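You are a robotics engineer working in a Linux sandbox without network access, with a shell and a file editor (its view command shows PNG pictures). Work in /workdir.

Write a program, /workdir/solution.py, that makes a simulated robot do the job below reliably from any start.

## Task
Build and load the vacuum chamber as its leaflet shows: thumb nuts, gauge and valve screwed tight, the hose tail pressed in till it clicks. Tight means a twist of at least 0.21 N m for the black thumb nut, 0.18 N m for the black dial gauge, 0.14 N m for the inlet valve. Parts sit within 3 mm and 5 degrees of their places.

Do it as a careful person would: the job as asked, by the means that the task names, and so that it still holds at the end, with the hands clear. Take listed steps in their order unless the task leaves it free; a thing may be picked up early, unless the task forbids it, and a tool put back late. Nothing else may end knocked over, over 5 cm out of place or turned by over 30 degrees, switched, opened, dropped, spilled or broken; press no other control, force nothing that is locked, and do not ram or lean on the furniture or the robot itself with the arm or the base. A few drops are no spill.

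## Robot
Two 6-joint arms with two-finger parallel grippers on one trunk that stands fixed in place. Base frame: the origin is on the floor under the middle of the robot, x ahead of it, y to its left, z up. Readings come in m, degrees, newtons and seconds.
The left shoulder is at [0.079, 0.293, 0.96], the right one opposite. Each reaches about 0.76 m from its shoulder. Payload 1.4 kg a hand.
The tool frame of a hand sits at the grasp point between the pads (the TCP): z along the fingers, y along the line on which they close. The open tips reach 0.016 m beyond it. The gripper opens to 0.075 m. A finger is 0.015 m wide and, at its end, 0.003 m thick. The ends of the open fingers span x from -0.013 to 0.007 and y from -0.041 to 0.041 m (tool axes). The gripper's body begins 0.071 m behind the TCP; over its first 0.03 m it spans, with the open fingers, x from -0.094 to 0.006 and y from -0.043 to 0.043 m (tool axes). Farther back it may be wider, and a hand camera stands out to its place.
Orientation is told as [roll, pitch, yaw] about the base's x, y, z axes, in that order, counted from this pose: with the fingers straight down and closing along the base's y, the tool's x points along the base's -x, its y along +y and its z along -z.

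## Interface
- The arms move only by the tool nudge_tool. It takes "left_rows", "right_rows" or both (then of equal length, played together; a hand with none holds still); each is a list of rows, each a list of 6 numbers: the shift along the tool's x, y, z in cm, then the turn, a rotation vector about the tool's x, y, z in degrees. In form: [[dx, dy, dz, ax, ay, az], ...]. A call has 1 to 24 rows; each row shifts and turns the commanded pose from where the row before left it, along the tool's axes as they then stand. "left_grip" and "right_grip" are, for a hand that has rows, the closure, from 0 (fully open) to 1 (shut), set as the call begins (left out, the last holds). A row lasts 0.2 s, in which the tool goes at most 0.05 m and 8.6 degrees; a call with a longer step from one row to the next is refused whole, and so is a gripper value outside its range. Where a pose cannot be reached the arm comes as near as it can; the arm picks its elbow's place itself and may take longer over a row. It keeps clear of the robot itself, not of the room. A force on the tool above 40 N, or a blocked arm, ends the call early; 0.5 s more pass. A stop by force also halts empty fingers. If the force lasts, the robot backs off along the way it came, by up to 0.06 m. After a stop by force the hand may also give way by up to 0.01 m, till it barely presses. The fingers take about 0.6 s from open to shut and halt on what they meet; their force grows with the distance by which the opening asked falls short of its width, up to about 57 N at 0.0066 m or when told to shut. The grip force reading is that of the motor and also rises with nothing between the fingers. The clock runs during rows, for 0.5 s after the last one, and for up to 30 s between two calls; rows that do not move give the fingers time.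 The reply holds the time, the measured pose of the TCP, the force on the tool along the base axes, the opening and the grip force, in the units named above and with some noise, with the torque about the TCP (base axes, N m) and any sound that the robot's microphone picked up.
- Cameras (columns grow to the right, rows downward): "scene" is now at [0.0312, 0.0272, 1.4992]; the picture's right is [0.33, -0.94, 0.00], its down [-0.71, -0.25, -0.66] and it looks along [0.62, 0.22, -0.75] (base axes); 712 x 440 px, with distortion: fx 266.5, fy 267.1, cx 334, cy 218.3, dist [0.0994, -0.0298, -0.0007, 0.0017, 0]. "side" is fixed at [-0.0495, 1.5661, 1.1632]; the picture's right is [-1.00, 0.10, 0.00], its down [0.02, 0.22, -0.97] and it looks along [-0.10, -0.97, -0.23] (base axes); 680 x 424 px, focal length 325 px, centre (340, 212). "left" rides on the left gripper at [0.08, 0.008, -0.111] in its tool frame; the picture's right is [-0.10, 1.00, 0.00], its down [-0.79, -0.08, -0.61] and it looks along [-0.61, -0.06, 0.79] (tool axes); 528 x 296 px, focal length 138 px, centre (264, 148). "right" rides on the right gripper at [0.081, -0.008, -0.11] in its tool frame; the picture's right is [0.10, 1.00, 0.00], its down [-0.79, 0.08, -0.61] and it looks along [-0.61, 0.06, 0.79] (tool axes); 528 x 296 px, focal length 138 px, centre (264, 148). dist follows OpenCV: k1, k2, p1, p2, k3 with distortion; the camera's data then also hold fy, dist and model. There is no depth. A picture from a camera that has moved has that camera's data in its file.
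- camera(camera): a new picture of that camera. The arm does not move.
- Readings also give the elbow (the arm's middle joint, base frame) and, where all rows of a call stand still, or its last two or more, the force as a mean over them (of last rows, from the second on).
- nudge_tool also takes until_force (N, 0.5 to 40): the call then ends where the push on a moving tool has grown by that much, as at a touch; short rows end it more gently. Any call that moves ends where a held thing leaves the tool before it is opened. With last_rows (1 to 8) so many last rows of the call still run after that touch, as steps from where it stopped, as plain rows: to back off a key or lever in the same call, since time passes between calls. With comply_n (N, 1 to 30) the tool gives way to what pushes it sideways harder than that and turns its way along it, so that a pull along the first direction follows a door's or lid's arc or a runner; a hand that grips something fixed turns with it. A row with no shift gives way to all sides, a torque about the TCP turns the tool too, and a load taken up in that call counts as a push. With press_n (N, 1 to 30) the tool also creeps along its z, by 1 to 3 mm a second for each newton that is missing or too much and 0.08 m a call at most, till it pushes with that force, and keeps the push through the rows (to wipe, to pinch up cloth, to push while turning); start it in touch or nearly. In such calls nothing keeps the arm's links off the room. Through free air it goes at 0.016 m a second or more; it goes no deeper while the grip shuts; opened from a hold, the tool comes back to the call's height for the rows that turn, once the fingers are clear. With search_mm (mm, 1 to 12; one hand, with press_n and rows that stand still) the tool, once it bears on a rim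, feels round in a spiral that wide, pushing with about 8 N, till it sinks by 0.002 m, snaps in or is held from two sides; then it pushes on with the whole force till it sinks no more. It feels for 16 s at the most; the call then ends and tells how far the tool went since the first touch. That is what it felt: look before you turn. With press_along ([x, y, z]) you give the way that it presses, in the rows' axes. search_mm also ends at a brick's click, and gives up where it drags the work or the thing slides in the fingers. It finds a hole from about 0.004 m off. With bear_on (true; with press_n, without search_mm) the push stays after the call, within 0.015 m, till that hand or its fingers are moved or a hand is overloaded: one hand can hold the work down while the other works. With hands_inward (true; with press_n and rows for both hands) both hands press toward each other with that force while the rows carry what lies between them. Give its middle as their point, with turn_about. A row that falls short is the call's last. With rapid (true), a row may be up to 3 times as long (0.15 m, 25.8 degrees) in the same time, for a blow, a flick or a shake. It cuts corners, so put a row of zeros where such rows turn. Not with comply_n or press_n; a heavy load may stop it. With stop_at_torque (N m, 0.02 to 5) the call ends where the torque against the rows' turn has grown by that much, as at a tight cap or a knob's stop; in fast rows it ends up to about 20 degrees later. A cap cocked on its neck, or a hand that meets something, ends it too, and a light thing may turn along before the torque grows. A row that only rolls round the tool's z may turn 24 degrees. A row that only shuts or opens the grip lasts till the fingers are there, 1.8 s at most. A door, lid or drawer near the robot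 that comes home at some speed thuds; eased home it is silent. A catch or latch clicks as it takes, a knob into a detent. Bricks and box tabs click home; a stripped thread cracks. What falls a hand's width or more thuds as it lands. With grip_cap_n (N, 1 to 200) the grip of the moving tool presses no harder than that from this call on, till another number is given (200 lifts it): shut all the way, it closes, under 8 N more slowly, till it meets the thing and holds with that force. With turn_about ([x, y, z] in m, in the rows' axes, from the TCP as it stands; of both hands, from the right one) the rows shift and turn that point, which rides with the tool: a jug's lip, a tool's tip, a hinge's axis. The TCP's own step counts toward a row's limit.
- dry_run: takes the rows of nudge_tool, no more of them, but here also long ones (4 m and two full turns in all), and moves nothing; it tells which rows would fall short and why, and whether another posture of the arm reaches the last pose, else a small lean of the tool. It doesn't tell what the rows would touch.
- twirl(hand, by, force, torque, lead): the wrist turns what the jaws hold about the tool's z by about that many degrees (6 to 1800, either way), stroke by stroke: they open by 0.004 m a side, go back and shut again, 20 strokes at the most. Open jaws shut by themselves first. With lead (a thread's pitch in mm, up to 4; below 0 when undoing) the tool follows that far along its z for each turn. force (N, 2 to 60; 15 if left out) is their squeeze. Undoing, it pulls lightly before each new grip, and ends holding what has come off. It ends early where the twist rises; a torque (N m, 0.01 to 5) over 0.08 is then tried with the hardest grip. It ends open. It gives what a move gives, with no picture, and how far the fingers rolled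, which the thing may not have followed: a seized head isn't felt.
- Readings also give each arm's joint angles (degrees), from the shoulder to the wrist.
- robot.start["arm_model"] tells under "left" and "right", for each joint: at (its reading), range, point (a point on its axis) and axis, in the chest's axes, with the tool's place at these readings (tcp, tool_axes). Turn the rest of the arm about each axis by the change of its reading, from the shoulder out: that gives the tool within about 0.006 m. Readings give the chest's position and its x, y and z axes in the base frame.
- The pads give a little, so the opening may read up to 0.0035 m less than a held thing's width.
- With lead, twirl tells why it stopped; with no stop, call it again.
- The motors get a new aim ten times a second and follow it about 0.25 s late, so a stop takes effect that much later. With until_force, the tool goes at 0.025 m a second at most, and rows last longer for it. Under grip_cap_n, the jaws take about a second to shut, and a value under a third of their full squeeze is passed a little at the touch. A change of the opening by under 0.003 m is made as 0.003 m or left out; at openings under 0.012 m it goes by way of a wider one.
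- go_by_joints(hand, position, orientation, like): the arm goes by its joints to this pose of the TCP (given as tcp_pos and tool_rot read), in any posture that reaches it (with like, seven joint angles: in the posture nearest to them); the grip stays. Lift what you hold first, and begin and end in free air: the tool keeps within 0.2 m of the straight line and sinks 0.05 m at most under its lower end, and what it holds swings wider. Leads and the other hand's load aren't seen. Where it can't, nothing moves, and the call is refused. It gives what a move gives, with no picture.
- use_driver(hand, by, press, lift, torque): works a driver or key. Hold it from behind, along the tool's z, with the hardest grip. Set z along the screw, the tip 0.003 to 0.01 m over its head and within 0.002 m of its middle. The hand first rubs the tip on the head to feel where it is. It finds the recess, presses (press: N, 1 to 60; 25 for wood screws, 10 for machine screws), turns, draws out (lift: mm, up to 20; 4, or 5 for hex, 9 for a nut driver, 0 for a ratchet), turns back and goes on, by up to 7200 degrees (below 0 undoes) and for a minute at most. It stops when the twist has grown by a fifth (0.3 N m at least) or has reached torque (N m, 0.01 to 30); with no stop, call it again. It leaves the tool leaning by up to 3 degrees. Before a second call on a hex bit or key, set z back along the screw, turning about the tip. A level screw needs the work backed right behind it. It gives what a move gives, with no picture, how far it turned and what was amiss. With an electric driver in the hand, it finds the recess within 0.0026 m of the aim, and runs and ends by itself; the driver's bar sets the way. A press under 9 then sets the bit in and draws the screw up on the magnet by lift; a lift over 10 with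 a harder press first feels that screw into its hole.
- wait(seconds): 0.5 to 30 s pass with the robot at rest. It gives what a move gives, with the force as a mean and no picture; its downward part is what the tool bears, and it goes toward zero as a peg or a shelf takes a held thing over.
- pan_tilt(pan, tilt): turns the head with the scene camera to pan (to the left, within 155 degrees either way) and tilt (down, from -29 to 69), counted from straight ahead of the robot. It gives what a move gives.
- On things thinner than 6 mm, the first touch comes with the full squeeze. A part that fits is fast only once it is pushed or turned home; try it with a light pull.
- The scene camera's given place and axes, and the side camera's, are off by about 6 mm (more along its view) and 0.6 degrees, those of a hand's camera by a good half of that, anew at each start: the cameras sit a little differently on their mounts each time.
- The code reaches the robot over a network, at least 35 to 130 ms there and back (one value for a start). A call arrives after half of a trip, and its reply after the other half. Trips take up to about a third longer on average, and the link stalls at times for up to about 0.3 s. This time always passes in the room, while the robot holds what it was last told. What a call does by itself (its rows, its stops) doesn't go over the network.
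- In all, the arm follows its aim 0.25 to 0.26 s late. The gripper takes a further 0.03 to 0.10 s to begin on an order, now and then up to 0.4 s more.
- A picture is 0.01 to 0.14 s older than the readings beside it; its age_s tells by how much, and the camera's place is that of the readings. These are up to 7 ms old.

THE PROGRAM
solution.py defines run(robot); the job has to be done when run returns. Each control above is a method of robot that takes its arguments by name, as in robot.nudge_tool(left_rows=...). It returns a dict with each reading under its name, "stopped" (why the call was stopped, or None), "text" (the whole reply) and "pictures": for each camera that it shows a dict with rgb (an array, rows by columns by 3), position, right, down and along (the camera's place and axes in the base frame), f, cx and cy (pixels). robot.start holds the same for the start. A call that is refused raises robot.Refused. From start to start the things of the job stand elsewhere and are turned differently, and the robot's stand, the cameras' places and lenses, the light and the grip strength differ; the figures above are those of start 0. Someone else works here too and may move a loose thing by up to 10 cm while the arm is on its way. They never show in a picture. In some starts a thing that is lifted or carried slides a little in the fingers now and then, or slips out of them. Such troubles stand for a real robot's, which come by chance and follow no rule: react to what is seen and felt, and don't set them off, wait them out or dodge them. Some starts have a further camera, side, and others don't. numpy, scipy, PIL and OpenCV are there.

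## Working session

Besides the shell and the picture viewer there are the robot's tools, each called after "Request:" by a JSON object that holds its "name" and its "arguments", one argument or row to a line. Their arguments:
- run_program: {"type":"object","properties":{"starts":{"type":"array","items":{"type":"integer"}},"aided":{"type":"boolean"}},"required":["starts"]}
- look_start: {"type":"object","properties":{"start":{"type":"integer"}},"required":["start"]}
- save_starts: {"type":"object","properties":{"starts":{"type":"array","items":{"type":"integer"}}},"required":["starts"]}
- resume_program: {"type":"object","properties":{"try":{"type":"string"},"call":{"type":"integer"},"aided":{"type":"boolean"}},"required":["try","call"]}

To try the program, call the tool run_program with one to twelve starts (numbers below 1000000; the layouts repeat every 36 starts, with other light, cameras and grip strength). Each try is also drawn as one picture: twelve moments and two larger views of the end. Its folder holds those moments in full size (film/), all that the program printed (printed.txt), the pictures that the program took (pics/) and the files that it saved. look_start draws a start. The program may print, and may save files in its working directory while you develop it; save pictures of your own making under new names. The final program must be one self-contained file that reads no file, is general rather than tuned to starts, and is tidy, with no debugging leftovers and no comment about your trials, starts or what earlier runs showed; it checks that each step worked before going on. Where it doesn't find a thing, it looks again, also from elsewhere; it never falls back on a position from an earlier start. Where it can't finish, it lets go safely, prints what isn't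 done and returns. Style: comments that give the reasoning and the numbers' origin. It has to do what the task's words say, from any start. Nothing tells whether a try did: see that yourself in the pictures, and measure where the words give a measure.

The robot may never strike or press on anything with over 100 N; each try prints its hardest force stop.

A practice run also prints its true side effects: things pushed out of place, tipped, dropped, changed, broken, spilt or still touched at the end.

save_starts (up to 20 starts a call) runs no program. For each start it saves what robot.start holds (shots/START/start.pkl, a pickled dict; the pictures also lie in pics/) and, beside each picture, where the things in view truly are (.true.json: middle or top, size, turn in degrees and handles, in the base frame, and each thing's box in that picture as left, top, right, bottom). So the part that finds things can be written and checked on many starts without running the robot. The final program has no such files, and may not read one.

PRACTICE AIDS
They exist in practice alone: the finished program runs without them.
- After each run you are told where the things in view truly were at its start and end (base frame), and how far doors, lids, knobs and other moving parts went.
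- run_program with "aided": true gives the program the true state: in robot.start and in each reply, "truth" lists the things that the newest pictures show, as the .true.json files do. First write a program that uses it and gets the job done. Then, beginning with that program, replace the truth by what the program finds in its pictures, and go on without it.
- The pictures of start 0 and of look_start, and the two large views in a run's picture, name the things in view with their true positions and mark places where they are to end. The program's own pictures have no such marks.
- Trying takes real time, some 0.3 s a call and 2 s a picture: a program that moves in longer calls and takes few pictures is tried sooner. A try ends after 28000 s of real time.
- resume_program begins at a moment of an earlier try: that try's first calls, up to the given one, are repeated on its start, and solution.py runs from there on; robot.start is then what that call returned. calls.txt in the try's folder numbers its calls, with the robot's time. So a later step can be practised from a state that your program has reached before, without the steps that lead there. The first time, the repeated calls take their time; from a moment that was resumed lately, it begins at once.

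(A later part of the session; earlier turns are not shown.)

```bash
cd /workdir && cat src/l_arranging.py; cat src/j_grips.py
```

```text
# ---------------------------------------------------------------------------
# Arranging the table. The arms can circle a screw only within about 0.52 m of their
# shoulders, so the base is drawn near first, and parts in its way are set aside.
# ---------------------------------------------------------------------------

BASE_RADIUS = 88 * MM
DRAG_RISE, DRAG_ROOM = 40 * MM, 5 * MM  # the fingers' way down to the spigot, and their room beside it
BOTHER = {"nut": 1.0, "cradle": 1.0, "sinker": 1.0, "tube": 3.0}  # of setting a part aside; the rest stay put


def segment_distance(points, start, ends):
    """The least level distance of any of the points from each way from `start` to one of `ends`."""
    ways, points = (ends - start)[:, None, :2], (points - start)[:, :2]
    share = np.clip(np.sum(points * ways, -1) / (np.sum(ways * ways, -1) + 1e-12), 0, 1)
    return norm(points - share[..., None] * ways).min(1)


class Arranging(Handling):
    def free_spots(self, thing, arms, reserved):
        """Places on the table for a part, roomy and handy for these arms, best first."""
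        size = norm(thing.size) / 2 + 15 * MM if toppled(thing.T) else norm(thing.corners[:, :2]).max()
        spots = grid(np.arange(self.front + size + 0.01, 0.68, 0.01), np.arange(-0.3, self.left_end - size, 0.01), TABLE)
        room = np.min([t.shadow_distance(spots) - 0.2 * t.bounds[1][2]
                       for t in self.standing([thing]) + reserved], 0) - size
        cost = (0.02 / np.clip(room, 1e-6, 0.05)) ** 2 + norm(spots - thing.T[:3, 3]) / 0.25
        cost += np.max([(np.abs(reach_to(arm, spots) - 0.38) / 0.17) ** 3 for arm in arms], 0)
        return (spot for _, spot in cheapest(spots, np.where(room > 6 * MM, cost, np.inf), 0.04))

    def put_down(self, arm, T):
        way = upright_ways(arm, T @ inverse(arm.in_hand), LIFT)
        self.make_room(arm, way)
        self.go(arm, way[-1], 0.02)
        arm.move(arm.hover(arm.in_hand, T, 8 * MM))
        arm.swing_to(arm.in_hand[:3, 3], T[2, 3] + 3 * MM)
        arm.dip(arm.in_hand[:3, 3], T[2, 3] - 4 * MM)
        self.let_go(arm, shifted(T, (arm.part - T)[:3, 3] * [1, 1, 0]), LIFT + 10 * MM, SIDE_ROOM)

    def lay_by(self, arm):
        """Put the held part down wherever this grip allows."""
        thing = arm.held
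        for spot, rest in itertools.product(itertools.islice(self.free_spots(thing, [arm], []), 8), thing.rests()):
            end = thing.laid_out(rest, spot, every=True), LIFT, SIDE_ROOM, self.standing()
            plan = best_plan([arm], thing, [end], [arm.grasp])
            if plan.arm:
                return self.put_down(arm, plan.poses[0])
        raise Failed(f"no free place for the {thing.kind}")

    def set_aside(self, thing, reserved=(), onward=()):
        """Move a loose part to a free place, from where it is easy to take on to the `onward` end.

        A toppled part is righted on the way; failing that, it is laid so that it can be righted next.
        """
        here, moves, rests = self.on_table(thing), [], thing.rests()
        arm = best_plan(self.arms, thing, [here]).arm
        if not arm:
            raise Failed(f"neither hand can take the {thing.kind}")
        arms = [arm] + [best_plan(self.arms, thing, [end]).arm or arm for end in onward]
        own = int(np.argmax([max(rest[2] @ T[2, :3] for T in thing.alike(thing.T)) for rest in rests]))
        rests = rests[own if thing.kind in STEMMED else 0:own + 1]
        for spot in itertools.islice(self.free_spots(thing, arms, list(reserved)), 8):
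            for rank, rest in enumerate(rests):
                better = [T for other in rests[:rank] for T in thing.laid_out(other, spot, every=True)]
                ends = [(better, LIFT, SIDE_ROOM, self.standing([thing]))] if better else onward
                for T in thing.laid_out(rest, spot):
                    there = self.on_table(thing, T)
                    plan = best_plan([arm], thing, [here, there])
                    if plan.arm:
                        moves.append((plan.cost + best_plan(self.arms, thing, [there, *ends]).cost + 10 * rank, plan))
            cost, plan = min(moves, key=lambda move: move[0], default=(np.inf, None))
            if cost < np.inf:
                note("ASIDE", thing.kind, arm.side, plan.cost, cost, plan.grip.lean / DEG, fmt(thing.T), fmt(plan.poses[1]))  #dev
                self.take(plan, thing)
                self.put_down(arm, plan.poses[1])
                return self.locate(thing) if plan.grip.rough else None  # it may have settled otherwise
        raise Failed(f"no free place for the {thing.kind}")

    def in_the_way(self, thing, sites):
        """Whether the base would come too near a thing on its way to each site."""
        start = self.one("base").T[:3, 3]
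        gap = segment_distance(apply(thing.T, thing.corners), start, np.vstack([start, sites])) - BASE_RADIUS
        return gap[1:] < min(12 * MM, gap[0] - 1 * MM)

    def sites(self):
        """Places for the base with their costs, the cheapest first."""
        base = self.one("base")
        start = base.T[:3, 3]
        sites = np.vstack([start, grid(np.arange(self.front + 0.095, 0.6, 0.01), np.arange(-0.02, 0.22, 0.01), TABLE)])
        rods = sites[:, None] - start + apply(base.T, np.insert(RODS, 2, 0, axis=1) * MM)
        left, right = (reach_to(arm, rods) for arm in self.arms)
        # One arm has to circle each rod; the right one has to reach the middle with the tray's parts.
        cost = (np.maximum(np.minimum(left, right).max(1) - 0.47, 0) / 0.035) ** 2
        cost += (np.maximum(right.mean(1) - 0.53, 0) / 0.045) ** 2
        drag = 1 + norm(sites - start) / 0.15
        for thing in self.standing([base]):
            drag[self.in_the_way(thing, sites)] += BOTHER.get(thing.kind, np.inf)
        return cheapest(sites, cost + np.r_[0, drag[1:]], 0.025)

    def base_way(self, site):
        base = self.one("base")
        return [Thing("base", shifted(base.T, share * (site - base.T[:3, 3]))) for share in np.linspace(0, 1, 6)]

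    def movable(self):
        """The parts that may be set aside; the nuts last, since they find room anywhere."""
        return sorted((t for t in self.things if t.kind in BOTHER), key=lambda t: (t.kind == "nut", t.T[0, 3]))

    def homeless(self, site):
        """How many parts in the base's way would find no free place."""
        trial, count = copy.copy(self), 0
        trial.things = [copy.copy(thing) for thing in self.things]
        for thing in trial.movable():
            if trial.in_the_way(thing, site):
                spot = next(trial.free_spots(thing, [self.nearer_arm(thing)], self.base_way(site)), None)
                thing.T, count = (thing.T, count + 1) if spot is None else (flat(*spot), count)
        return count

    def clear_way(self, site):
        """Set aside what lies in the base's way, and what would be hard to take once the chamber stands at the site."""
        base, reserved = self.one("base"), self.base_way(site)
        chamber = Thing("chamber", flat(*site), [Round(86, (0, ROD_TOP))])
        for thing in self.movable():
            now, then = (best_plan(self.arms, thing, [(*self.on_table(thing)[:3], around_it)]).cost
                         for around_it in (self.standing(), self.standing([base]) + [reserved[-1], chamber]))
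            if self.in_the_way(thing, site) or (then > now + 3 and list(self.free_spots(thing, self.arms, reserved))):
                self.persist(thing, lambda: self.set_aside(thing, reserved))

    def drag_plan(self, site):
        base = self.one("base")
        way, grips, stages = site - base.T[:3, 3], grips_for("base"), self.base_way(site)
        things = [t for t in self.standing([base]) if not self.in_the_way(t, site)]
        for grip in grips:  # a pull that misses the middle twists the grip
            miss = norm(np.cross(unit(way), base.T[:3, :3] @ grip.T[:3, 3] * [1, 1, 0]))
            grip.cost = (grip.cost + miss / 0.025) * len(stages) / 2
        return best_plan(self.arms, base, [([t.T], DRAG_RISE, DRAG_ROOM, things + [t]) for t in stages], grips)

    def drag_base(self, site):
        """Slide the base by the wall of its spigot; it is too heavy to lift, and moves at about 15 N."""
        base, plan = self.one("base"), self.drag_plan(site)
        if not plan.arm:
            raise Failed("no way to draw the base near")
        note("DRAG", plan.arm.side, plan.cost, plan.grip.lean / DEG, (site - base.T[:3, 3]) * 1000, base.T[:3, :3] @ plan.grip.T[:3, 3] * 1000)  #dev
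        self.reach_for(plan, base, DRAG_RISE, DRAG_ROOM)
        self.close_on(plan.arm, base, plan.grip)
        try:
            self.pull(plan.arm, base, site - base.T[:3, 3])
        finally:
            plan.arm.rest(3)
            plan.arm.grip(plan.grip.width + 2 * DRAG_ROOM)
            plan.arm.rise(DRAG_RISE)
        self.find_again(base, plan.arm)

    def pull(self, arm, thing, way):
        """Go `way` in short stretches; the force is raised while the hand lags, and eased while it leads."""
        start, in_hand = arm.tool, inverse(arm.tool) @ thing.T
        middle, count = apply(in_hand, 20 * MM * EZ), int(norm(way) / 0.015) + 1
        last, push = np.zeros(6), np.r_[13 * unit(way), 0, 0, 0]
        for k in range(count):
            here, there = (shifted(start, way * share / count) for share in (k, k + 1))
            arm.follow(arm.timed(arm.line(there, here), 0.004), push=[last, push], at=middle)
            self.set_pose(thing, arm.tool @ in_hand)
            lag, twist = apply(there, middle) - apply(arm.tool, middle), turn_vector(there @ inverse(arm.tool))[2]
            note("    pull", push, lag * 1000, twist / DEG, arm.opening * 1000)  #dev
            last, push = push, push + np.r_[250 * lag[:2], 0, 0, 0, 5 * twist]
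            if norm(push[:2]) > 28 or arm.opening < 1 * MM:
                raise Failed(f"the {thing.kind} does not follow the hand")

    def measure_base(self):
        """Fit the base anew from both hands: all that follows is measured against it."""
        base, views = self.one("base"), []
        for arm in self.arms:
            out = unit((base.T[:3, 3] - arm.chain.root) * [1, 1, 0])
            axes = hand_axes(np.arctan2(out[1], out[0]), 35 * DEG)
            q = arm.chain.solve(pose(axes, base.T[:3, 3] - 0.07 * out + 0.21 * EZ))
            if arm.room(q) > 2 * DEG:
                self.make_room(arm, q[None])
                self.go(arm, q)
                views.append(self.look(arm))
        fit = self.fit(views, base, (6, 6, 1, 0.3, 0.3, 3), reaches=(5, 4, 3, 2, 1.5, 1.5))
        note("BASE", fmt(base.T), fmt(fit.T), fit.match)  #dev
        if fit.match < 0.35:
            raise Failed("the base is not where it was")
        self.set_pose(base, fit.T)


# ---------------------------------------------------------------------------
# Grips. The fingers always close level; the hand may lean about that line, which
# lengthens its reach. About 20 degrees suits the slant of the fingertips best.
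# ---------------------------------------------------------------------------

PAD = np.array([(x, 0, z) for z in np.arange(-15, 16.1, 0.5) for x in np.arange(-9, 6.1, 0.5)
                if x > -6 - 1.1 * (16 - z)]) * MM
LEANS = np.array([0, 6, 12, 18, 24, 30, 36, 42, 47, 52]) * DEG
BOTH_WAYS = (0, 180)

# kind: [(where on the part, directions of closing, width there, height of the fingertips and of the
#         top of the faces they grip, how much worse this grip is than the best)], in mm and degrees
PINCHES = {
    "base": [(45 * np.array([np.cos(a * DEG), np.sin(a * DEG)]), (a, a + 180), 2.6, 14.5, 25.6, 0)
             for a in range(0, 360, 10)],
    "black gasket": [((54.2, 0), BOTH_WAYS, 11.3, tip, 4, cost) for tip, cost in ((-1.5, 0), (0.9, 3))],
    "red gasket": [((53.3, 0), BOTH_WAYS, 13, 2, 10, 0)],
    "tube": [((51.4, 0), BOTH_WAYS, 5.2, 88, 110, 0)],
    "cradle": [((x, 0), (90,), 30, 10, 20, (x / 20) ** 2) for x in (-31, -20, 0, 20, 31)] + [
        ((x, 0), (0,), 2.4, 15.5, 20, 5) for x in (-36.3, 36.3)],
    "blank": [((0, 0), (0,), 20, 58, 80, 0), ((0, 0), (0,), 20, 66, 80, 1)],
    "sinker": [((0, 0), (90,), 30, 3, 12, 0)] + [((0, 0), range(0, 180, 15), 13, 14, 24, 1)],
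    "lid": [(at, range(30, 360, 60), 26, 8, 16, 0) for at in PORTS.values()],
    "washer": [((0, 0), (0,), 22, -3.5, 2, 0), ((0, 0), (0,), 22, 0.9, 2.9, 8)],
    "nut": [((0, 0), (0,), 30, 3, 15, 0)],
    "ring": [((0, 0), (0,), 20, -1.5, 3, 0), ((0, 0), (0,), 20, 0.9, 3.9, 8)],
    "valve": [((0, 0), range(0, 360, 20), 19, 31.5, 43.7, 0)],
    "gauge": [((0, 0), (90, 270), 22, 40, 62, 0)],
    "tail": [((0, 0), (0,), 8, 10.5, 30, 0)],
}
# Further pinches for a part that has toppled: (middle, line of closing, width)
GIRTHS = {"blank": [((0, 0, z), EX, 20) for z in (12, 40)], "gauge": [((0, 0, 42), EX, 52)],
          "cradle": [((x, 0, 10), EZ, 20) for x in (12, 32)], "sinker": [((25, 0, 6), EZ, 12), ((28, 0, 6), EY, 30)],
          "nut": [((0, 0, 7.7), EZ, 15.4)], "valve": [((0, 0, 15.9), EZ, 55.7)], "tail": [((0, 0, 10.5), EZ, 45)]}
SIDE_ROOM, SEAT_ROOM = 8 * MM, 4 * MM  # between each open finger and the part: to take it, and to let it go


class Grip:
    """The tool's pose T in a part's axes, with the pads' touching part centred on `at`."""

    def __init__(self, at, across, lean, width, tip, top, cost=0.0):
        R = hand_axes(across - np.pi / 2, lean)
        pad = PAD @ R.T
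        height = tip * MM - pad[:, 2].min()
        touching = pad[pad[:, 2] + height < top * MM].mean(0)
        self.T = pose(R, np.r_[np.array(at) * MM - touching[:2], height])
        self.lean, self.width, self.tip = lean, width * MM, tip * MM
        self.cost, self.rough = cost + abs(lean - 20 * DEG) / (30 * DEG), False


def grips_for(kind):
    return [Grip(at, across * DEG, lean, *rest) for at, directions, *rest in PINCHES[kind]
            for across in directions for lean in LEANS]


def toppled_grips(thing, T):
    """Grips on a part that lies at T, along those of its pinches that are about level.

    Taken with the hand leaned far back, it comes upright as the hand leans forward.
    """
    pinches = [(np.r_[at, (tip + top) / 2], turn(across * DEG * EZ)[:, 0], width, cost)
               for at, directions, width, tip, top, cost in PINCHES[thing.kind] for across in directions if across < 180]
    grips, seen = [], set()
    for U, (at, line, width, cost), way in itertools.product(
            thing.alike(T), pinches + [(*girth, 2) for girth in GIRTHS.get(thing.kind, [])], (1, -1)):
        line, side = way * U[:3, :3] @ line, unit(np.cross(EZ, way * U[:3, :3] @ line))
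        frame = pose(np.column_stack([line, side, np.cross(line, side)]), apply(U, np.array(at) * MM))
        if abs(line[2]) < (0.2 if thing.symmetry else 0.1) and frame.round(3).tobytes() not in seen:
            seen.add(frame.round(3).tobytes())
            for lean, depth in itertools.product([*-LEANS[1:8], *LEANS], (3, 7)):
                grip = Grip((0, 0), 0, lean, width, -depth, depth, cost + 2 / depth + 3 * abs(line[2]))
                grip.T, grip.rough = inverse(T) @ frame @ grip.T, True
                grips.append(grip)
    return grips


def upright_ways(arm, poses, rise):
    """Joint angles (..., 5, 6) along the straight way up from tool poses."""
    poses = np.repeat(poses[..., None, :, :], 5, -3)
    poses[..., 2, 3] += rise * np.array([0, 0.2, 0.45, 0.7, 1])
    return arm.chain.solve(poses)


def way_costs(space, poses, rise, opening):
    """How poor each tool pose is, with the way up from it: inf if it is unreachable or in something."""
    q = upright_ways(space.arm, poses, rise)
    room = space.arm.room(q).min(-1)
    costs = np.full(room.shape, np.inf)
    able = np.argwhere(room > 1.5 * DEG)
    for first in range(0, len(able), 100):
        some = tuple(able[first:first + 100].T)
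        # Leaned farther than it ever has to for reach, the hand is hard to steer.
        lean = np.arctan2(-poses[some][:, 2, 0], -poses[some][:, 2, 2])
        crowding = space.crowding(q[some], opening).max(-1) + (np.maximum(lean - LEANS[-1], 0) / (8 * DEG)) ** 2
        # The wrist's sideways joint is best near its middle: there its small steps move the tip level.
        sideways = (q[some][:, 0, 4] - 90 * DEG) / (35 * DEG)
        costs[some] = np.where(crowding < 12, crowding + 8 * DEG / room[some] + sideways ** 2, np.inf)
    return costs


def overhangs(things):
    """The room under the fitted lid: a hand can't come down into it."""
    rim = SHAPES["lid"][0][0].corners / MM
    return [Thing("overhang", t.T, [Prism(rim, (-130, 0))]) for t in things if t.kind == "lid" and t.fitted]


class Plan:
    """Which arm takes a part with which grip, and the part's pose at each end."""

    def __init__(self, cost, arm=None, grip=None, poses=None):
        self.cost, self.arm, self.grip, self.poses = cost, arm, grip, poses


def best_plan(arms, thing, ends, grips=None):
    """`ends` are (the poses that the part may have there, rise, room beside the fingers, things around)."""
    first, best = ends[0][0][0], Plan(np.inf)
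    grips = grips or (toppled_grips(thing, first) if toppled(first) else grips_for(thing.kind))
    for arm, width in itertools.product(arms, {grip.width for grip in grips}):
        some = [grip for grip in grips if grip.width == width]
        costs, chosen = np.array([grip.cost for grip in some]), []
        for poses, rise, side_room, things in ends:
            live, tools = costs < best.cost, np.array(poses) @ np.array([grip.T for grip in some])[:, None]
            each = np.full(tools.shape[:2], np.inf)
            each[live] = way_costs(Space(arm, things + overhangs(things)), tools[live], rise, width + 2 * side_room)
            costs, chosen = costs + each.min(1), chosen + [np.array(poses)[each.argmin(1)]]
        if costs.min() < best.cost:
            best = Plan(costs.min(), arm, some[costs.argmin()], [poses[costs.argmin()] for poses in chosen])
    return best
```

```bash
cd /workdir && cat src/h_planning.py; cat src/f_parts.py
```

```text
# ---------------------------------------------------------------------------
# Keeping clear. An arm is a cloud of balls (x, y, z, radius); the robot itself keeps
# clear only of its own body.
# ---------------------------------------------------------------------------

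def finger_balls():
    """One finger with its pad at y = 0: a wedge, narrow at the tip. Rows: z, back edge's x, thickness."""
    balls = []
    for z, back, thick in ((14, -6, 3), (10.5, -9.5, 3.4), (6, -13.5, 4), (0, -19, 4.8), (-8, -26, 6), (-17, -34, 9),
                           (-28, -45, 14), (-42, -60, 20), (-57, -94, 26)):
        r = thick / 2
        count = int((FINGER_FRONT - back - thick) / max(1.7 * r, 4)) + 2
        balls += [(x, r, z, r) for x in np.linspace(back + r, FINGER_FRONT - r, count)]
    return np.array(balls)


FINGER_BALLS = finger_balls()


def hand_balls(sign, opening):
    fingers = FINGER_BALLS + [0, opening / MM / 2, 0, 0]
    plate = [(x, y, -80, 14) for x in np.linspace(-82, -6, 5) for y in (-31, -10.5, 10.5, 31)]
    motor = [(-44, 0, z, 31) for z in (-110, -135, -160, -185)] + [(-82, 0, -102, 14)]
    camera = [(x, sign * x / 10, -120, 7) for x in range(-10, 75, 10)] + [(87, 8.5 * sign, -119, 17)]
    return np.vstack([fingers, fingers * [1, -1, 1, 1], plate, motor, camera]) * MM


def arm_balls(arm, q, opening):
    """Middles (..., n, 3) and radii for joint angles q: the links, the hand, then what it holds."""
    T, points, axes = arm.chain.frames(q)
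    hand = hand_balls(arm.chain.sign, opening)
    if arm.held:
        hand = np.vstack([hand, np.insert(apply(arm.in_hand, arm.held.corners), 3, 0, axis=1)])
    shoulder, elbow, knuckle, wrist = (points[..., k, :] for k in (1, 2, 3, 4))
    out = arm.chain.sign * axes[..., 4, :]
    links = [wrist + 0.06 * out, knuckle + 0.04 * out] + [
        a + share * (b - a) for a, b in ((knuckle, elbow), (elbow, shoulder)) for share in (0, 0.2, 0.4, 0.6)]
    middles = np.concatenate([np.stack(links, -2),
                              hand[:, :3] @ np.swapaxes(T[..., :3, :3], -1, -2) + T[..., None, :3, 3]], -2)
    return middles, np.r_[np.full(len(links), 0.045), hand[:, 3]]


LINK_BALLS = 10
TRUNK = [box((-100, 172), (-440, 440), (770, 880)), Round(50, (865, 1600))]  # with the margin that the robot keeps


class Space:
    """What one arm has to keep clear of: the table, the trunk, the things, and the other arm in some postures."""

    def __init__(self, arm, things, other=None, postures=None):
        self.arm, self.things, self.other = arm, list(things) + [Thing("trunk", np.eye(4), TRUNK)], None
        if other:
            middles, radii = arm_balls(other, np.array([other.q] if postures is None else postures), other.opening)
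            kept = (radii > 4 * MM) | (np.arange(len(radii)) % 4 == 0)
            self.other = middles[:, kept].reshape(-1, 3), np.tile(radii[kept], len(middles))

    def gaps(self, q, opening, far=0.03):
        """Each ball's gap to the nearest obstacle, up to `far`."""
        middles, radii = arm_balls(self.arm, q, opening)
        points, radii = middles.reshape(-1, 3), np.broadcast_to(radii, middles.shape[:-1]).ravel()
        gap = np.minimum(points[:, 2] - TABLE - radii, far)
        for thing in self.things:
            reach = apply(thing.T, thing.corners)
            near = np.all((points > reach.min(0) - (far + radii)[:, None])
                          & (points < reach.max(0) + (far + radii)[:, None]), 1)
            if near.any():
                gap[near] = np.minimum(gap[near], thing.distance(points[near], far + radii[near]) - radii[near])
        if self.other:
            near = (((radii > 4 * MM) | (np.arange(len(radii)) % middles.shape[-2] % 4 == 0))
                    & np.all((points > self.other[0].min(0) - 0.15) & (points < self.other[0].max(0) + 0.15), 1))
            # The robot's own guard bends a move that brings the arms within a few centimetres.
            between = (cdist(points[near], self.other[0]) - self.other[1]).min(1) - radii[near] - 0.025
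            gap[near] = np.minimum(gap[near], between)
        return gap.reshape(middles.shape[:-1])

    def clearance(self, q, opening):
        return self.gaps(q, opening).min(-1)

    def crowding(self, q, opening):
        """0 with room all round; grows as the links, the fingertips or the rest of the hand come near things."""
        hand = hand_balls(self.arm.chain.sign, opening)
        back = np.r_[np.full(LINK_BALLS, 0.3), norm(hand[:, [0, 2]] - [0, 0.015])]
        gaps = self.gaps(q, opening)[..., :len(back)]
        share = np.clip(gaps / np.minimum(2 * MM + 0.11 * back, 0.025), 0.01, 1)
        return sum(1 / share[..., (back >= low) & (back < high)].min(-1) - 1
                   for low, high in ((0, 0.02), (0.02, 0.06), (0.06, 0.29), (0.29, 1)))

    def leg(self, a, b):
        count = int(np.abs((b - a) * [0.6, 0.6, 0.5, 0.3, 0.2, 0.15]).sum() / 0.015) + 2
        return np.linspace(a, b, count)

    def route(self, start, goal, opening, margin):
        """Joint angles from start to goal with `margin` all round; near its ends, with what these have."""
        ends = self.chain_points(np.array([start, goal]))
        at_ends = self.gaps(np.array([start, goal]), opening) - 1.5 * MM

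        def clear(a, b):
            path = self.leg(a, b)
            gone = norm(self.chain_points(path)[:, None] - ends).max(-1)
            wanted = np.minimum((at_ends + 0.15 * gone[..., None]).min(1), margin)
            return np.all(self.gaps(path, opening) >= wanted)

        def taut(corners):
            for _ in range(24):  # cut corners, so that a load is carried no higher than it has to be
                k, (back, on) = random.integers(1, len(corners) - 1), random.uniform(0.15, 1, 2)
                cut = [corners[k] + share * (corners[k + way] - corners[k]) for way, share in ((-1, back), (1, on))]
                if clear(*cut):
                    corners[k:k + 1] = cut
            return np.vstack([self.leg(a, b) for a, b in zip(corners, corners[1:])])

        if clear(start, goal):
            return self.leg(start, goal)
        random = np.random.default_rng(0)
        trees = [[start]], [[goal]]
        for attempt in range(240):
            tree, other = trees[attempt % 2], trees[1 - attempt % 2]
            branch = tree[0] if attempt < 40 else tree[random.integers(len(tree))]
            via = self.higher(branch[-1], other[0][0], random)
            if via is not None and clear(branch[-1], via):
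                tree.append(branch + [via])
                for far_branch in sorted(other, key=lambda b: len(b) + norm(b[-1] - via))[:4]:
                    if clear(via, far_branch[-1]):
                        return taut((tree[-1] + far_branch[::-1])[::1 - 2 * (attempt % 2)])
        return None

    def chain_points(self, q):
        T = self.arm.chain.tool(q)
        return np.stack([T[..., :3, 3], T[..., :3, :3] @ np.array([0.087, 0, -0.119]) + T[..., :3, 3]], -2)

    def higher(self, q, toward, random):
        """A random posture above q; the hand tips outward where it has to, to get that high."""
        chain = self.arm.chain
        if random.random() < 0.4:
            q = q + random.uniform(0, 0.6) * (toward - q) + random.normal(0, 8 * DEG, 6)
        T = chain.tool(q)
        out = unit((T[:3, 3] - chain.root) * [1, 1, 0])
        by = random.uniform(0.03, 0.2) * (EZ + np.r_[random.normal(0, 0.25, 2), 0] * (random.random() < 0.5))
        by -= random.uniform(0, 0.12) * out * (random.random() < 0.3)
        for tip in np.arange(0, 50, 10) * DEG:
            via = chain.solve(pose(turn(tip * np.cross(out, EZ)) @ T[:3, :3], T[:3, 3] + by))
            if self.arm.room(via) > 2 * DEG:
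                return via
        return None


# ---------------------------------------------------------------------------
# The parts. Sizes (mm) were measured from close-up pictures. A part's origin is the
# middle of the face it stands on; the base's label and the gauge's dial face its -y.
# ---------------------------------------------------------------------------

TABLE = 0.74
LIGHT, BLUE, RED = (0.87, -0.35, 0.35), (-0.4, -0.5, 0.8), (-0.3, 0.95, 0)
STEEL_ON_BLUE, STEEL_ON_WOOD, BRASS = (0.94, 0.2, -0.3), (0, -0.7, 0.7), (0, 0.5, -0.85)
HAZE = (-0.3, -3, 1.5)  # the tube's tint is faint, so it counts threefold
FLOOR, ROD_TOP, VALVE_TOP = 12.8, 160, 43.7
RODS = [(0, 74), (-56.7, -47.6), (56.7, -47.6)]
POCKETS = (-24, 0, 24)
PORTS = {"gauge": (-32, 0), "valve": (32, 0)}


def mark(radius, z, **more):
    """A circle drawn on a face: the mouth of a hole."""
    return Round(radius, (z - 0.1, z), edges="t", clear=True, **more)


def base_solids():
    solids = [Round(88, (0, FLOOR), tone=BLUE),
              Round(46.25, (FLOOR, 26.3), hole=43.65, edges="tT", tone=STEEL_ON_BLUE),
              box((-30.2, 30.2), (-76, -70.1), (FLOOR, 12.9), edges="t", tone=STEEL_ON_BLUE)]
    for side in (1, -1):
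        solids.append(box((-30, 30), (-1.6, 1.6), (FLOOR, 20.7), at=(0, 17.75 * side), edges="t", tone=STEEL_ON_BLUE))
        solids.append(box((-1.7, 1.7), (-8, 8), (FLOOR, 20.7), at=(40.3 * side, 0), edges="t", tone=STEEL_ON_BLUE))
    for at in RODS:
        solids += [hexagon(7.6, (FLOOR, 18.4), at=at, edges="t", tone=STEEL_ON_BLUE),
                   Round(3.9, (18.4, 132), at=at, edges="s"), Round(3.9, (132, ROD_TOP), at=at, edges="ts")]
    return solids


def lid_solids():
    a = np.arange(72) * 5 * DEG
    circle = np.column_stack([np.cos(a), np.sin(a)])
    rim = np.vstack([63 * circle] + [14.1 * circle[::3] + at for at in RODS])
    solids = [Prism(rim[ConvexHull(rim).vertices], (0, 6), edges="t", tone=STEEL_ON_WOOD)]
    solids += [mark(4.6, 6, at=at, tone=DARK) for at in RODS]
    for at in PORTS.values():
        solids += [Round(18.3, (6, 6.5), at=at, edges="t", tone=BRASS), hexagon(15, (6.5, 16), at=at, edges=""),
                   mark(7, 14.7, at=at, tone=DARK)]
    return solids


def cradle_walls():
    return ([box((-37.5, 37.5), (-2, 2), (0, 20), at=(0, 13 * side)) for side in (1, -1)]
            + [box((-1.2, 1.2), (-15, 15), (0, 20), at=(x, 0)) for x in (-36.3, -12, 12, 36.3)]
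            + [box((-37.5, 37.5), (-15, 15), (0, 4))])


def gauge_solids():
    dial = pose(turn(90 * DEG * EX), (0, 0, 42 * MM))
    return [Round(26, (-11, 11), frame=dial), box((-6.7, 6.7), (-6.7, 6.7), (3, 17), edges="s"),
            Round(9.8, (0, 3), edges="bs"), Round(6.4, (-12, 0), edges="bs")]


def valve_solids():
    return [hexagon(11.5, (0, 8), edges="bs"), Round(11, (8, 30), edges="s"), Round(9.5, (30, VALVE_TOP), edges="ts"),
            mark(5, VALVE_TOP, tone=DARK), box((-16.5, 16.5), (-20, -15.2), (13, 23), tone=RED),
            Round(6.4, (-12, 0), edges="bs")]


TRAY_TOP = 18
PEGS = [(56 * k, 0) for k in range(-2, 3)]
TRAY_PLACES = [("washer", (*at, 26)) for at in PEGS[:3]] + [("ring", (*at, 26)) for at in PEGS[3:]] + [
    ("gauge", (-106, 66, TRAY_TOP)), ("valve", (-48, 66, TRAY_TOP)), ("tail", (-3.7, 66, TRAY_TOP))] + [
    ("blank", (38 + 45 * k, 66, 5)) for k in range(3)]

# kind: (solids as the cameras see them, how many times it repeats in a full turn; 0 for round)
SHAPES = {
    "base": (base_solids(), 1),
    "black gasket": ([Round(59.8, (0, 4), hole=48.5, edges="tbTB", tone=DARK)], 0),
    "cradle": ([box((-37.5, 37.5), (-15, 15), (0, 20), tone=LIGHT)] + [
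        box((-10.2, 10.2), (-10.5, 10.5), (19.9, 20), at=(x, 0), edges="t", tone=DARK, clear=True) for x in POCKETS], 2),
    "blank": ([box((-10, 10), (-10, 10), (0, 80))], 4),
    "sinker": ([box((-38.8, 38.8), (-14.8, 14.8), (0, 12), edges="ts"), Round(6.5, (12, 24), edges="ts")], 2),
    "tube": ([Glass(54, (0, 110), hole=48.8, edges="s", tone=HAZE, clear=True)], 0),
    "red gasket": ([Round(59.8, (0, 10), hole=46.8, edges="tbT", tone=RED)], 0),
    "lid": (lid_solids(), 1),
    "washer": ([Round(11, (0, 2), edges=""), mark(11, 2.1), mark(4.45, 2.1)], 0),
    "nut": ([Round(14.8, (5.9, 15.4), tone=DARK), Round(9, (0, 5.9), edges=""), mark(4, 15.4, tone=DARK),
             mark(8.6, -0.05, tone=BRASS), mark(4, -0.05, tone=DARK)], 0),
    "ring": ([Round(10, (0, 3), hole=6.8, edges="tbT", tone=BLUE)], 0),
    "gauge": (gauge_solids(), 1),
    "valve": (valve_solids(), 1),
    "tail": ([Round(7, (0, 9)), Round(4, (9, 33), edges="ts"), Round(4.4, (-12, 0), edges="bs")], 0),
    "rod": ([Round(3.9, (-12, 0), edges="s"), mark(3.9, 0.05)], 0),  # its free end
    "port": ([Round(13, (-9.5, -1.3), edges=""), mark(7, -1.25, tone=DARK)], 0),  # its top
    "tray": ([box((-141.6, 147.8), (-26, 94), (0, TRAY_TOP), edges="tb")], 1),
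}
BODIES = {  # where what a finger meets differs from what a camera sees
    "cradle": cradle_walls(),
    "tube": SHAPES["tube"][0],
    "lid": [solid for solid in SHAPES["lid"][0] if not solid.clear] + [Round(20, (-12, 0))],
    "battens": [Round(70, (0, 8))],  # under the black gasket; a fingertip may rest on them
    "clutter": [box((190, 600), (-60, 130), (0, 45)), box((170, 600), (130, 400), (0, 100))],  # right of the tray
    "tray": SHAPES["tray"][0] + [Round(5.5, (TRAY_TOP, 26), at=at) for at in PEGS],
}
PLAINNESS = {"tube": 0.5, "lid": 0.65, "valve": 0.65, "gauge": 0.65}  # how well its edges show, where not fully
# Other ways to lie after a fall, the easiest to right first: (tilt about y, turn about its own axis), in degrees.
RESTS = {"blank": [(90, 0)], "tube": [(90, 0)], "nut": [(90, 0), (180, 0)],
         "cradle": [(90, 0), (90, 90), (180, 0)], "sinker": [(90, 0), (90, 90), (124, 90), (180, 0)],
         "valve": [(60, 90), (90, -15), (90, -90), (90, -165), (116, 90), (180, 0)],
         "gauge": [(68, 0), (68, 180), (90, 90), (90, -90)], "tail": [(90, 0), (97, 0)]}
REVERSIBLE = ("blank", "washer", "ring", "black gasket", "tube")
STEMMED = ("valve", "gauge", "tail")  # these hardly stand on the table


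class Thing:
    """A part or an obstacle, at the pose T."""

    def __init__(self, kind, T, body=None):
        self.kind, self.T = kind, T
        self.solids, self.symmetry = SHAPES.get(kind, ([], 1))
        self.body = body or BODIES.get(kind) or [s for s in self.solids if not s.clear]
        self.corners = np.vstack([apply(s.frame, np.column_stack([ring, np.full(len(ring), z)]))
                                  for s in self.body for ring in [s.footprint()]
                                  for z in np.linspace(s.low, s.high, int((s.high - s.low) / 0.03) + 2)])
        self.bounds, self.plainness = (self.corners.min(0), self.corners.max(0)), PLAINNESS.get(kind, 1)
        self.middle, self.size = np.mean(self.bounds, 0), np.ptp(self.bounds, axis=0)
        self.fitted = self.on_tray = False  # built into the chamber; still in its place on the tray
        self.slack = self.twist = 0.0  # of a screw: its way down to its seat; the last twist read on it

    def distance(self, points, far):
        """Distance of points from the thing; any over `far` may be given as too small, but not under it."""
        p = apply(inverse(self.T), points)
        distance = norm(np.maximum(np.maximum(self.bounds[0] - p, p - self.bounds[1]), 0))
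        near = distance < far
        if near.any():
            distance[near] = np.min([s.distance(p[near]) for s in self.body], 0)
        return distance

    def shadow_distance(self, points):
        """Distance of points from the thing as seen from above; negative inside its outline."""
        hull = ConvexHull(apply(self.T, self.corners)[:, :2]).equations
        return (points[..., :2] @ hull[:, :2].T + hull[:, 2]).max(-1)

    def alike(self, T, any_turn=False):
        """The poses that look the same as T, or all its turns about its own axis."""
        step = 2 * np.pi / self.symmetry if self.symmetry and not any_turn else 10 * DEG
        return [T @ flat(yaw=yaw) for yaw in np.arange(0, 2 * np.pi - 1e-6, step)]

    def rests(self):
        """The rotations in which it can lie, upright first."""
        return [turn(tilt * DEG * EY) @ turn(spin * DEG * EZ) for tilt, spin in [(0, 0)] + RESTS.get(self.kind, [])]

    def laid_out(self, rest, place, step=30 * DEG, every=False):
        """Its poses on a level place, in a rest turned `every` way, or each way that looks different."""
        repeats = 1 if every or abs(rest[2, 2]) < 0.99 else self.symmetry or 360
        T = pose(rest, -np.r_[(rest @ self.middle)[:2], (self.corners @ rest[2]).min()])
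        return [flat(*place, yaw) @ T for yaw in np.arange(0, 2 * np.pi / repeats - 1e-6, step)]

    def right_way_up(self, T):
        flip = pose(turn(np.pi * EX), 2 * self.middle[2] * EZ)
        return T @ flip if self.kind in REVERSIBLE and T[2, 2] < -0.1 else T


def tray_parts(tray):
    parts = [Thing(kind, tray.T @ pose(at=np.array(at) * MM)) for kind, at in TRAY_PLACES]
    for part in parts:
        part.on_tray = True
    return parts
```

```bash
cd /workdir && sed -n 1,62p src/g_finding.py; cat dev/full.py; cat dev/tail.py; cat dev/t8.py
```

```text
# ---------------------------------------------------------------------------
# Finding parts: colours tell roughly where one lies, its edges then tell exactly.
# Every camera is balanced so that the table's wood has one colour. The others are given
# against that, as logarithms: brightness, red over green, blue over the other two.
# ---------------------------------------------------------------------------

WOOD = np.array([135.0, 120.0, 82.0])
COLOURS = {  # mean and spread, measured on the parts
    "wood": ((-0.04, 0, 0), (0.18, 0.045, 0.06)),
    "pale": ((0.36, 0.03, -0.08), (0.12, 0.05, 0.08)),
    "haze": ((0.03, -0.11, 0.15), (0.18, 0.045, 0.06)),
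    "grey": ((0.08, -0.17, 0.29), (0.22, 0.06, 0.08)),
    "white": ((0.6, -0.11, 0.3), (0.18, 0.06, 0.08)),
    "black": ((-1.0, -0.1, 0.27), (0.3, 0.12, 0.18)),
    "blue": ((-0.27, -0.41, 0.84), (0.3, 0.16, 0.22)),
    "red": ((-0.3, 0.65, -0.39), (0.25, 0.22, 0.22)),
    "brass": ((-0.15, 0, -0.35), (0.35, 0.08, 0.18)),
}


def around(radius, z, at=(0, 0), count=12):
    a = 2 * np.pi * np.arange(count) / count
    return np.column_stack([at[0] + radius * np.cos(a), at[1] + radius * np.sin(a), 0 * a + z])


def grid(xs, ys, z):
    return np.stack(np.meshgrid(xs, ys, z), -1).reshape(-1, 3).astype(float)


def beside(colours, x, y, z):
    """One group of points for each side of a rectangle."""
    return ([(colours, grid((-0.6 * x, 0, 0.6 * x), (side * y,), z)) for side in (1, -1)]
            + [(colours, grid((-x, x), (-0.3 * y, 0, 0.3 * y), z))])


# kind: (height of its foot over the table, [(colours, points in mm)]); a "-" before colours means "not".
# The first group is the same whichever way the part is turned.
PAINT = {
    "base": (0, [("blue", np.vstack([around(80, 12, count=18), around(62, 12)])), ("-blue", around(99, 6, count=18))]),
    "tray": (0, [("pale", around(20, 18)), ("pale", grid(np.arange(-130, 140, 33), (-18, 22), 18)),
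                 ("-pale", np.vstack([grid(np.arange(-120, 140, 40), (-42,), 0), grid((-156, 162), (-10, 20), 9)])),
                 ("-wood pale", np.vstack([around(7, 27, at, 6) for at in PEGS]))]),
    "lid": (12, [("grey", around(5, 6, count=4)),
                 ("grey", np.vstack([grid((-12, 0, 12), (30, 45), 6), grid((-40, -20, 0, 20, 40), (-33, -46), 6)])),
                 ("-grey white", np.vstack([around(12, 16, at, 6) for at in PORTS.values()])),
                 ("-grey", np.array([(0, -74, 6), (-62, 45, 6), (62, 45, 6), (-76, 0, 6), (76, 0, 6)])),
                 ("grey", np.array([(0.85 * x, 0.85 * y, 6) for x, y in RODS]))]),
    "red gasket": (0, [("red", around(54, 8, count=20)), ("-red", np.vstack([around(36, 5), around(72, 5)]))]),
    "black gasket": (12, [("black", around(54, 3, count=20)), ("-black", around(38, 3)), ("-black", around(70, 3))]),
    "cradle": (0, [("white grey", around(10, 20)), ("white grey", grid((-32, -16, 16, 32), (-11, 0, 11), 20)),
                   ("-white", grid(POCKETS, (0,), 20)), *beside("white", 36, 13, 20)[::2],
                   *beside("-white grey", 52, 30, 10)]),
    "sinker": (0, [("grey", around(11, 12)), ("grey", grid((-32, -18, 18, 32), (-9, 0, 9), 12)),
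                   *beside("-grey white", 49, 26, 6)]),
    "tube": (0, [("haze grey", np.vstack([around(42, z) for z in (10, 55, 100)])),
                 ("-haze grey", around(130, 55)), ("-haze grey", grid((0,), (-66, 66), (30, 55, 80)))]),
    "nut": (0, [("black", around(9, 13, count=8)), ("-black", around(26, 7)), ("wood haze", around(26, 7))]),
}


_run=run
def _t(robot):
    _run(robot); LOG.append(dict(name='camera',n=CALLS[0]+1,args=dict(camera='scene'),reply=_slim(robot.camera(camera='scene')),wall=time.time()-T0))
run=guarded(_t)
import pickle, time, traceback, base64, zlib, io
np.set_printoptions(precision=2,suppress=True,linewidth=200)
LOG=[]; NOTES=[]; STATE=None; CALLS=[0]; T0=time.time()
def _slim(r):
    r={k:v for k,v in r.items() if k not in('arm_model',) and not (k=='text' and len(LOG)==0)}
    if r.get('pictures'): r['pictures']={c:{k:v for k,v in p.items() if k!='rgb'} for c,p in r['pictures'].items()}
    return r
def _call(self,name,**arguments):
    if not LOG: LOG.append(dict(name='start',n=CALLS[0],args={},reply=_slim(self.robot.start)))
    try: reply=getattr(self.robot,name)(**arguments)
    except self.robot.Refused as refusal:
        CALLS[0]+=1; note('REFUSED',name,str(refusal)[:200]); raise Failed(f"{name} was refused: {refusal}") from None
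    CALLS[0]+=1; LOG.append(dict(name=name,n=CALLS[0],args=arguments,reply=_slim(reply),wall=time.time()-T0))
    extra=[l for l in reply.get('text','').split('\n') if l and not l.startswith(('clock','left_','right_','chest','head','left joints','right joints'))]
    if extra and name!='camera': note('   ~',' | '.join(extra)[:400])
    self.readings.update(reply); self.sounds+=str(reply.get('heard') or ''); return reply
Link.call=_call
def note(*a):
    NOTES.append(f'{CALLS[0]:4d} '+' '.join(f'{x:.2f}' if isinstance(x,float) else str(x) for x in a))
    with open('notes.txt','a') as f: f.write(NOTES[-1]+'\n')
def save_log(): pickle.dump(LOG,open('log.pkl','wb'))
def guarded(f):
    def run(robot):
        try: f(robot)
        except Exception: note(traceback.format_exc()); print(traceback.format_exc()[-700:])
        finally: note('wall',time.time()-T0,'cpu',time.process_time()); save_log()
    return run
ARM_DEFAULTS={"grasp":None,"corrections":{},"astray":False}
def dump(cell):
    d={k:v for k,v in cell.__dict__.items() if k not in('link','arms','things','survey_views','first_views','all_fits') and isinstance(v,(int,float,str,list,dict,tuple,np.ndarray,type(None)))}
    ix=lambda t: None if t is None else cell.things.index(t)
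    return dict(cell=d,n=CALLS[0],readings=_slim(cell.link.readings),things=[{k:v for k,v in t.__dict__.items() if k not in('solids','body','corners','bounds','symmetry','middle','size')} for t in cell.things],
        arms=[{**{k:v for k,v in a.__dict__.items() if k not in('link','chain','as_read','held','grasp')},'root':a.chain.root,'held':ix(a.held),'grasp':getattr(a,'grasp',None) and a.grasp.__dict__} for a in cell.arms])
def checkpoint(cell,label=''):
    pickle.dump(dump(cell),open(f'state_{CALLS[0]}.pkl','wb')); note('CHECKPOINT',label,'wall',round(time.time()-T0),'clock',cell.link.readings.get('clock')); save_log()
def undump(cls,robot,d):
    cell=cls.__new__(cls); cell.__dict__.update(d['cell']); cell.link=Link(robot); cell.link.readings={**d['readings'],**cell.link.readings}; CALLS[0]=d['n']; cell.things=[]; cell.arms=[]; cell.random=np.random.default_rng(0)
    for t in d['things']: cell.things.append(Thing(t['kind'],t['T'])); cell.things[-1].__dict__.update(t)
    for a in d['arms']:
        a=dict(a); arm=Arm.__new__(Arm); arm.link=cell.link; arm.chain=Chain(a['side']); arm.as_read=Chain(a['side']); arm.chain.root=a.pop('root'); arm.__dict__.update(copy.deepcopy(ARM_DEFAULTS)); arm.__dict__.update(a)
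        arm.held=None if a['held'] is None else cell.things[a['held']]
        if a['grasp']: arm.grasp=Grip.__new__(Grip); arm.grasp.__dict__.update(a['grasp'])
        cell.arms.append(arm)
    return cell
def restore(cls,robot):
    return undump(cls,robot,pickle.loads(zlib.decompress(base64.b64decode(STATE)))) if STATE else None
def fmt(T): return f'{np.round(T[:3,3]*1000,1)} yaw {yaw_of(T)/DEG:.1f} tilt {tilt_of(T)/DEG:.1f}'
def _t(robot):
    c=Job(robot); c.survey(); checkpoint(c,'survey'); rnd=np.random.default_rng(int(c.one('base').T[0,3]*1e4)); base=c.one('base')
    for kind in ('valve','gauge','tail','blank','washer','ring','nut','cradle','sinker','red gasket','lid','tube'):
        t=c.one(kind)
        try:
            def f():
                plan=best_plan(c.arms,t,[c.on_table(t)])
                if not plan.arm: raise Failed('no plan')
                note('PLAN',kind,plan.arm.side,plan.cost,plan.grip.lean/DEG); c.take(plan,t); return plan.arm
            arm=c.persist(t,f,2) if kind in PAINT else f()
            def carry(p):
                out=p-arm.chain.root; T=arm.tool@arm.in_hand; o=T[:3,3]-arm.chain.root
                for d in (0,.3,-.3,.6,-.6,1,-1):
                    G=pose(turn((np.arctan2(out[1],out[0])-np.arctan2(o[1],o[0])+d)*EZ)@T[:3,:3],p); q=arm.chain.solve(G@inverse(arm.in_hand))
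                    if arm.room(q)>3*DEG and Space(arm,c.standing()).clearance(q,arm.opening)>.01: c.make_room(arm,q[None]); c.go(arm,q,.02); return G
            if kind in('valve','gauge','tail'):
                G=carry(np.array([.33,0,.93])); c.watch(arm,np.array([arm.q]),apply(G,t.corners[::5]*[1,1,.3])); checkpoint(c,'shown '+kind); c.eyes_on(arm)
                c.watch(arm,np.array([arm.q]),apply(G,np.array([[0,0,-.012],[0,0,-.004],[.006,0,-.002],[-.006,0,-.002]]))); c.eyes_on(arm)
            for spot in itertools.islice(c.free_spots(t,[arm],[]),rnd.integers(1,4),12):
                h=rnd.uniform(.03,.17)
                if carry(spot[:3,3]+h*EZ) is not None: break
            t.T=arm.tool@arm.in_hand; note('DROP',kind,fmt(t.T)); arm.held=None; arm.grip(arm.opening+.007,8); arm.rise(.02)
        except Failed as e:
            note('FAILED',e)
            for a in c.arms: a.held=None
        t.T=flat(*t.T[:2,3],TABLE); checkpoint(c,'dropped '+kind)
        try:
            c.look(arm); c.look_over()
        except Failed as e: note('FAILED',e)
    checkpoint(c,'all dropped')
    for arm in c.arms:
        arm.set_opening(.075)
        for place in SURVEY: c.go(arm,c.posture(arm,place),.035); c.look(arm)
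        c.park(arm)
run=guarded(_t)
```

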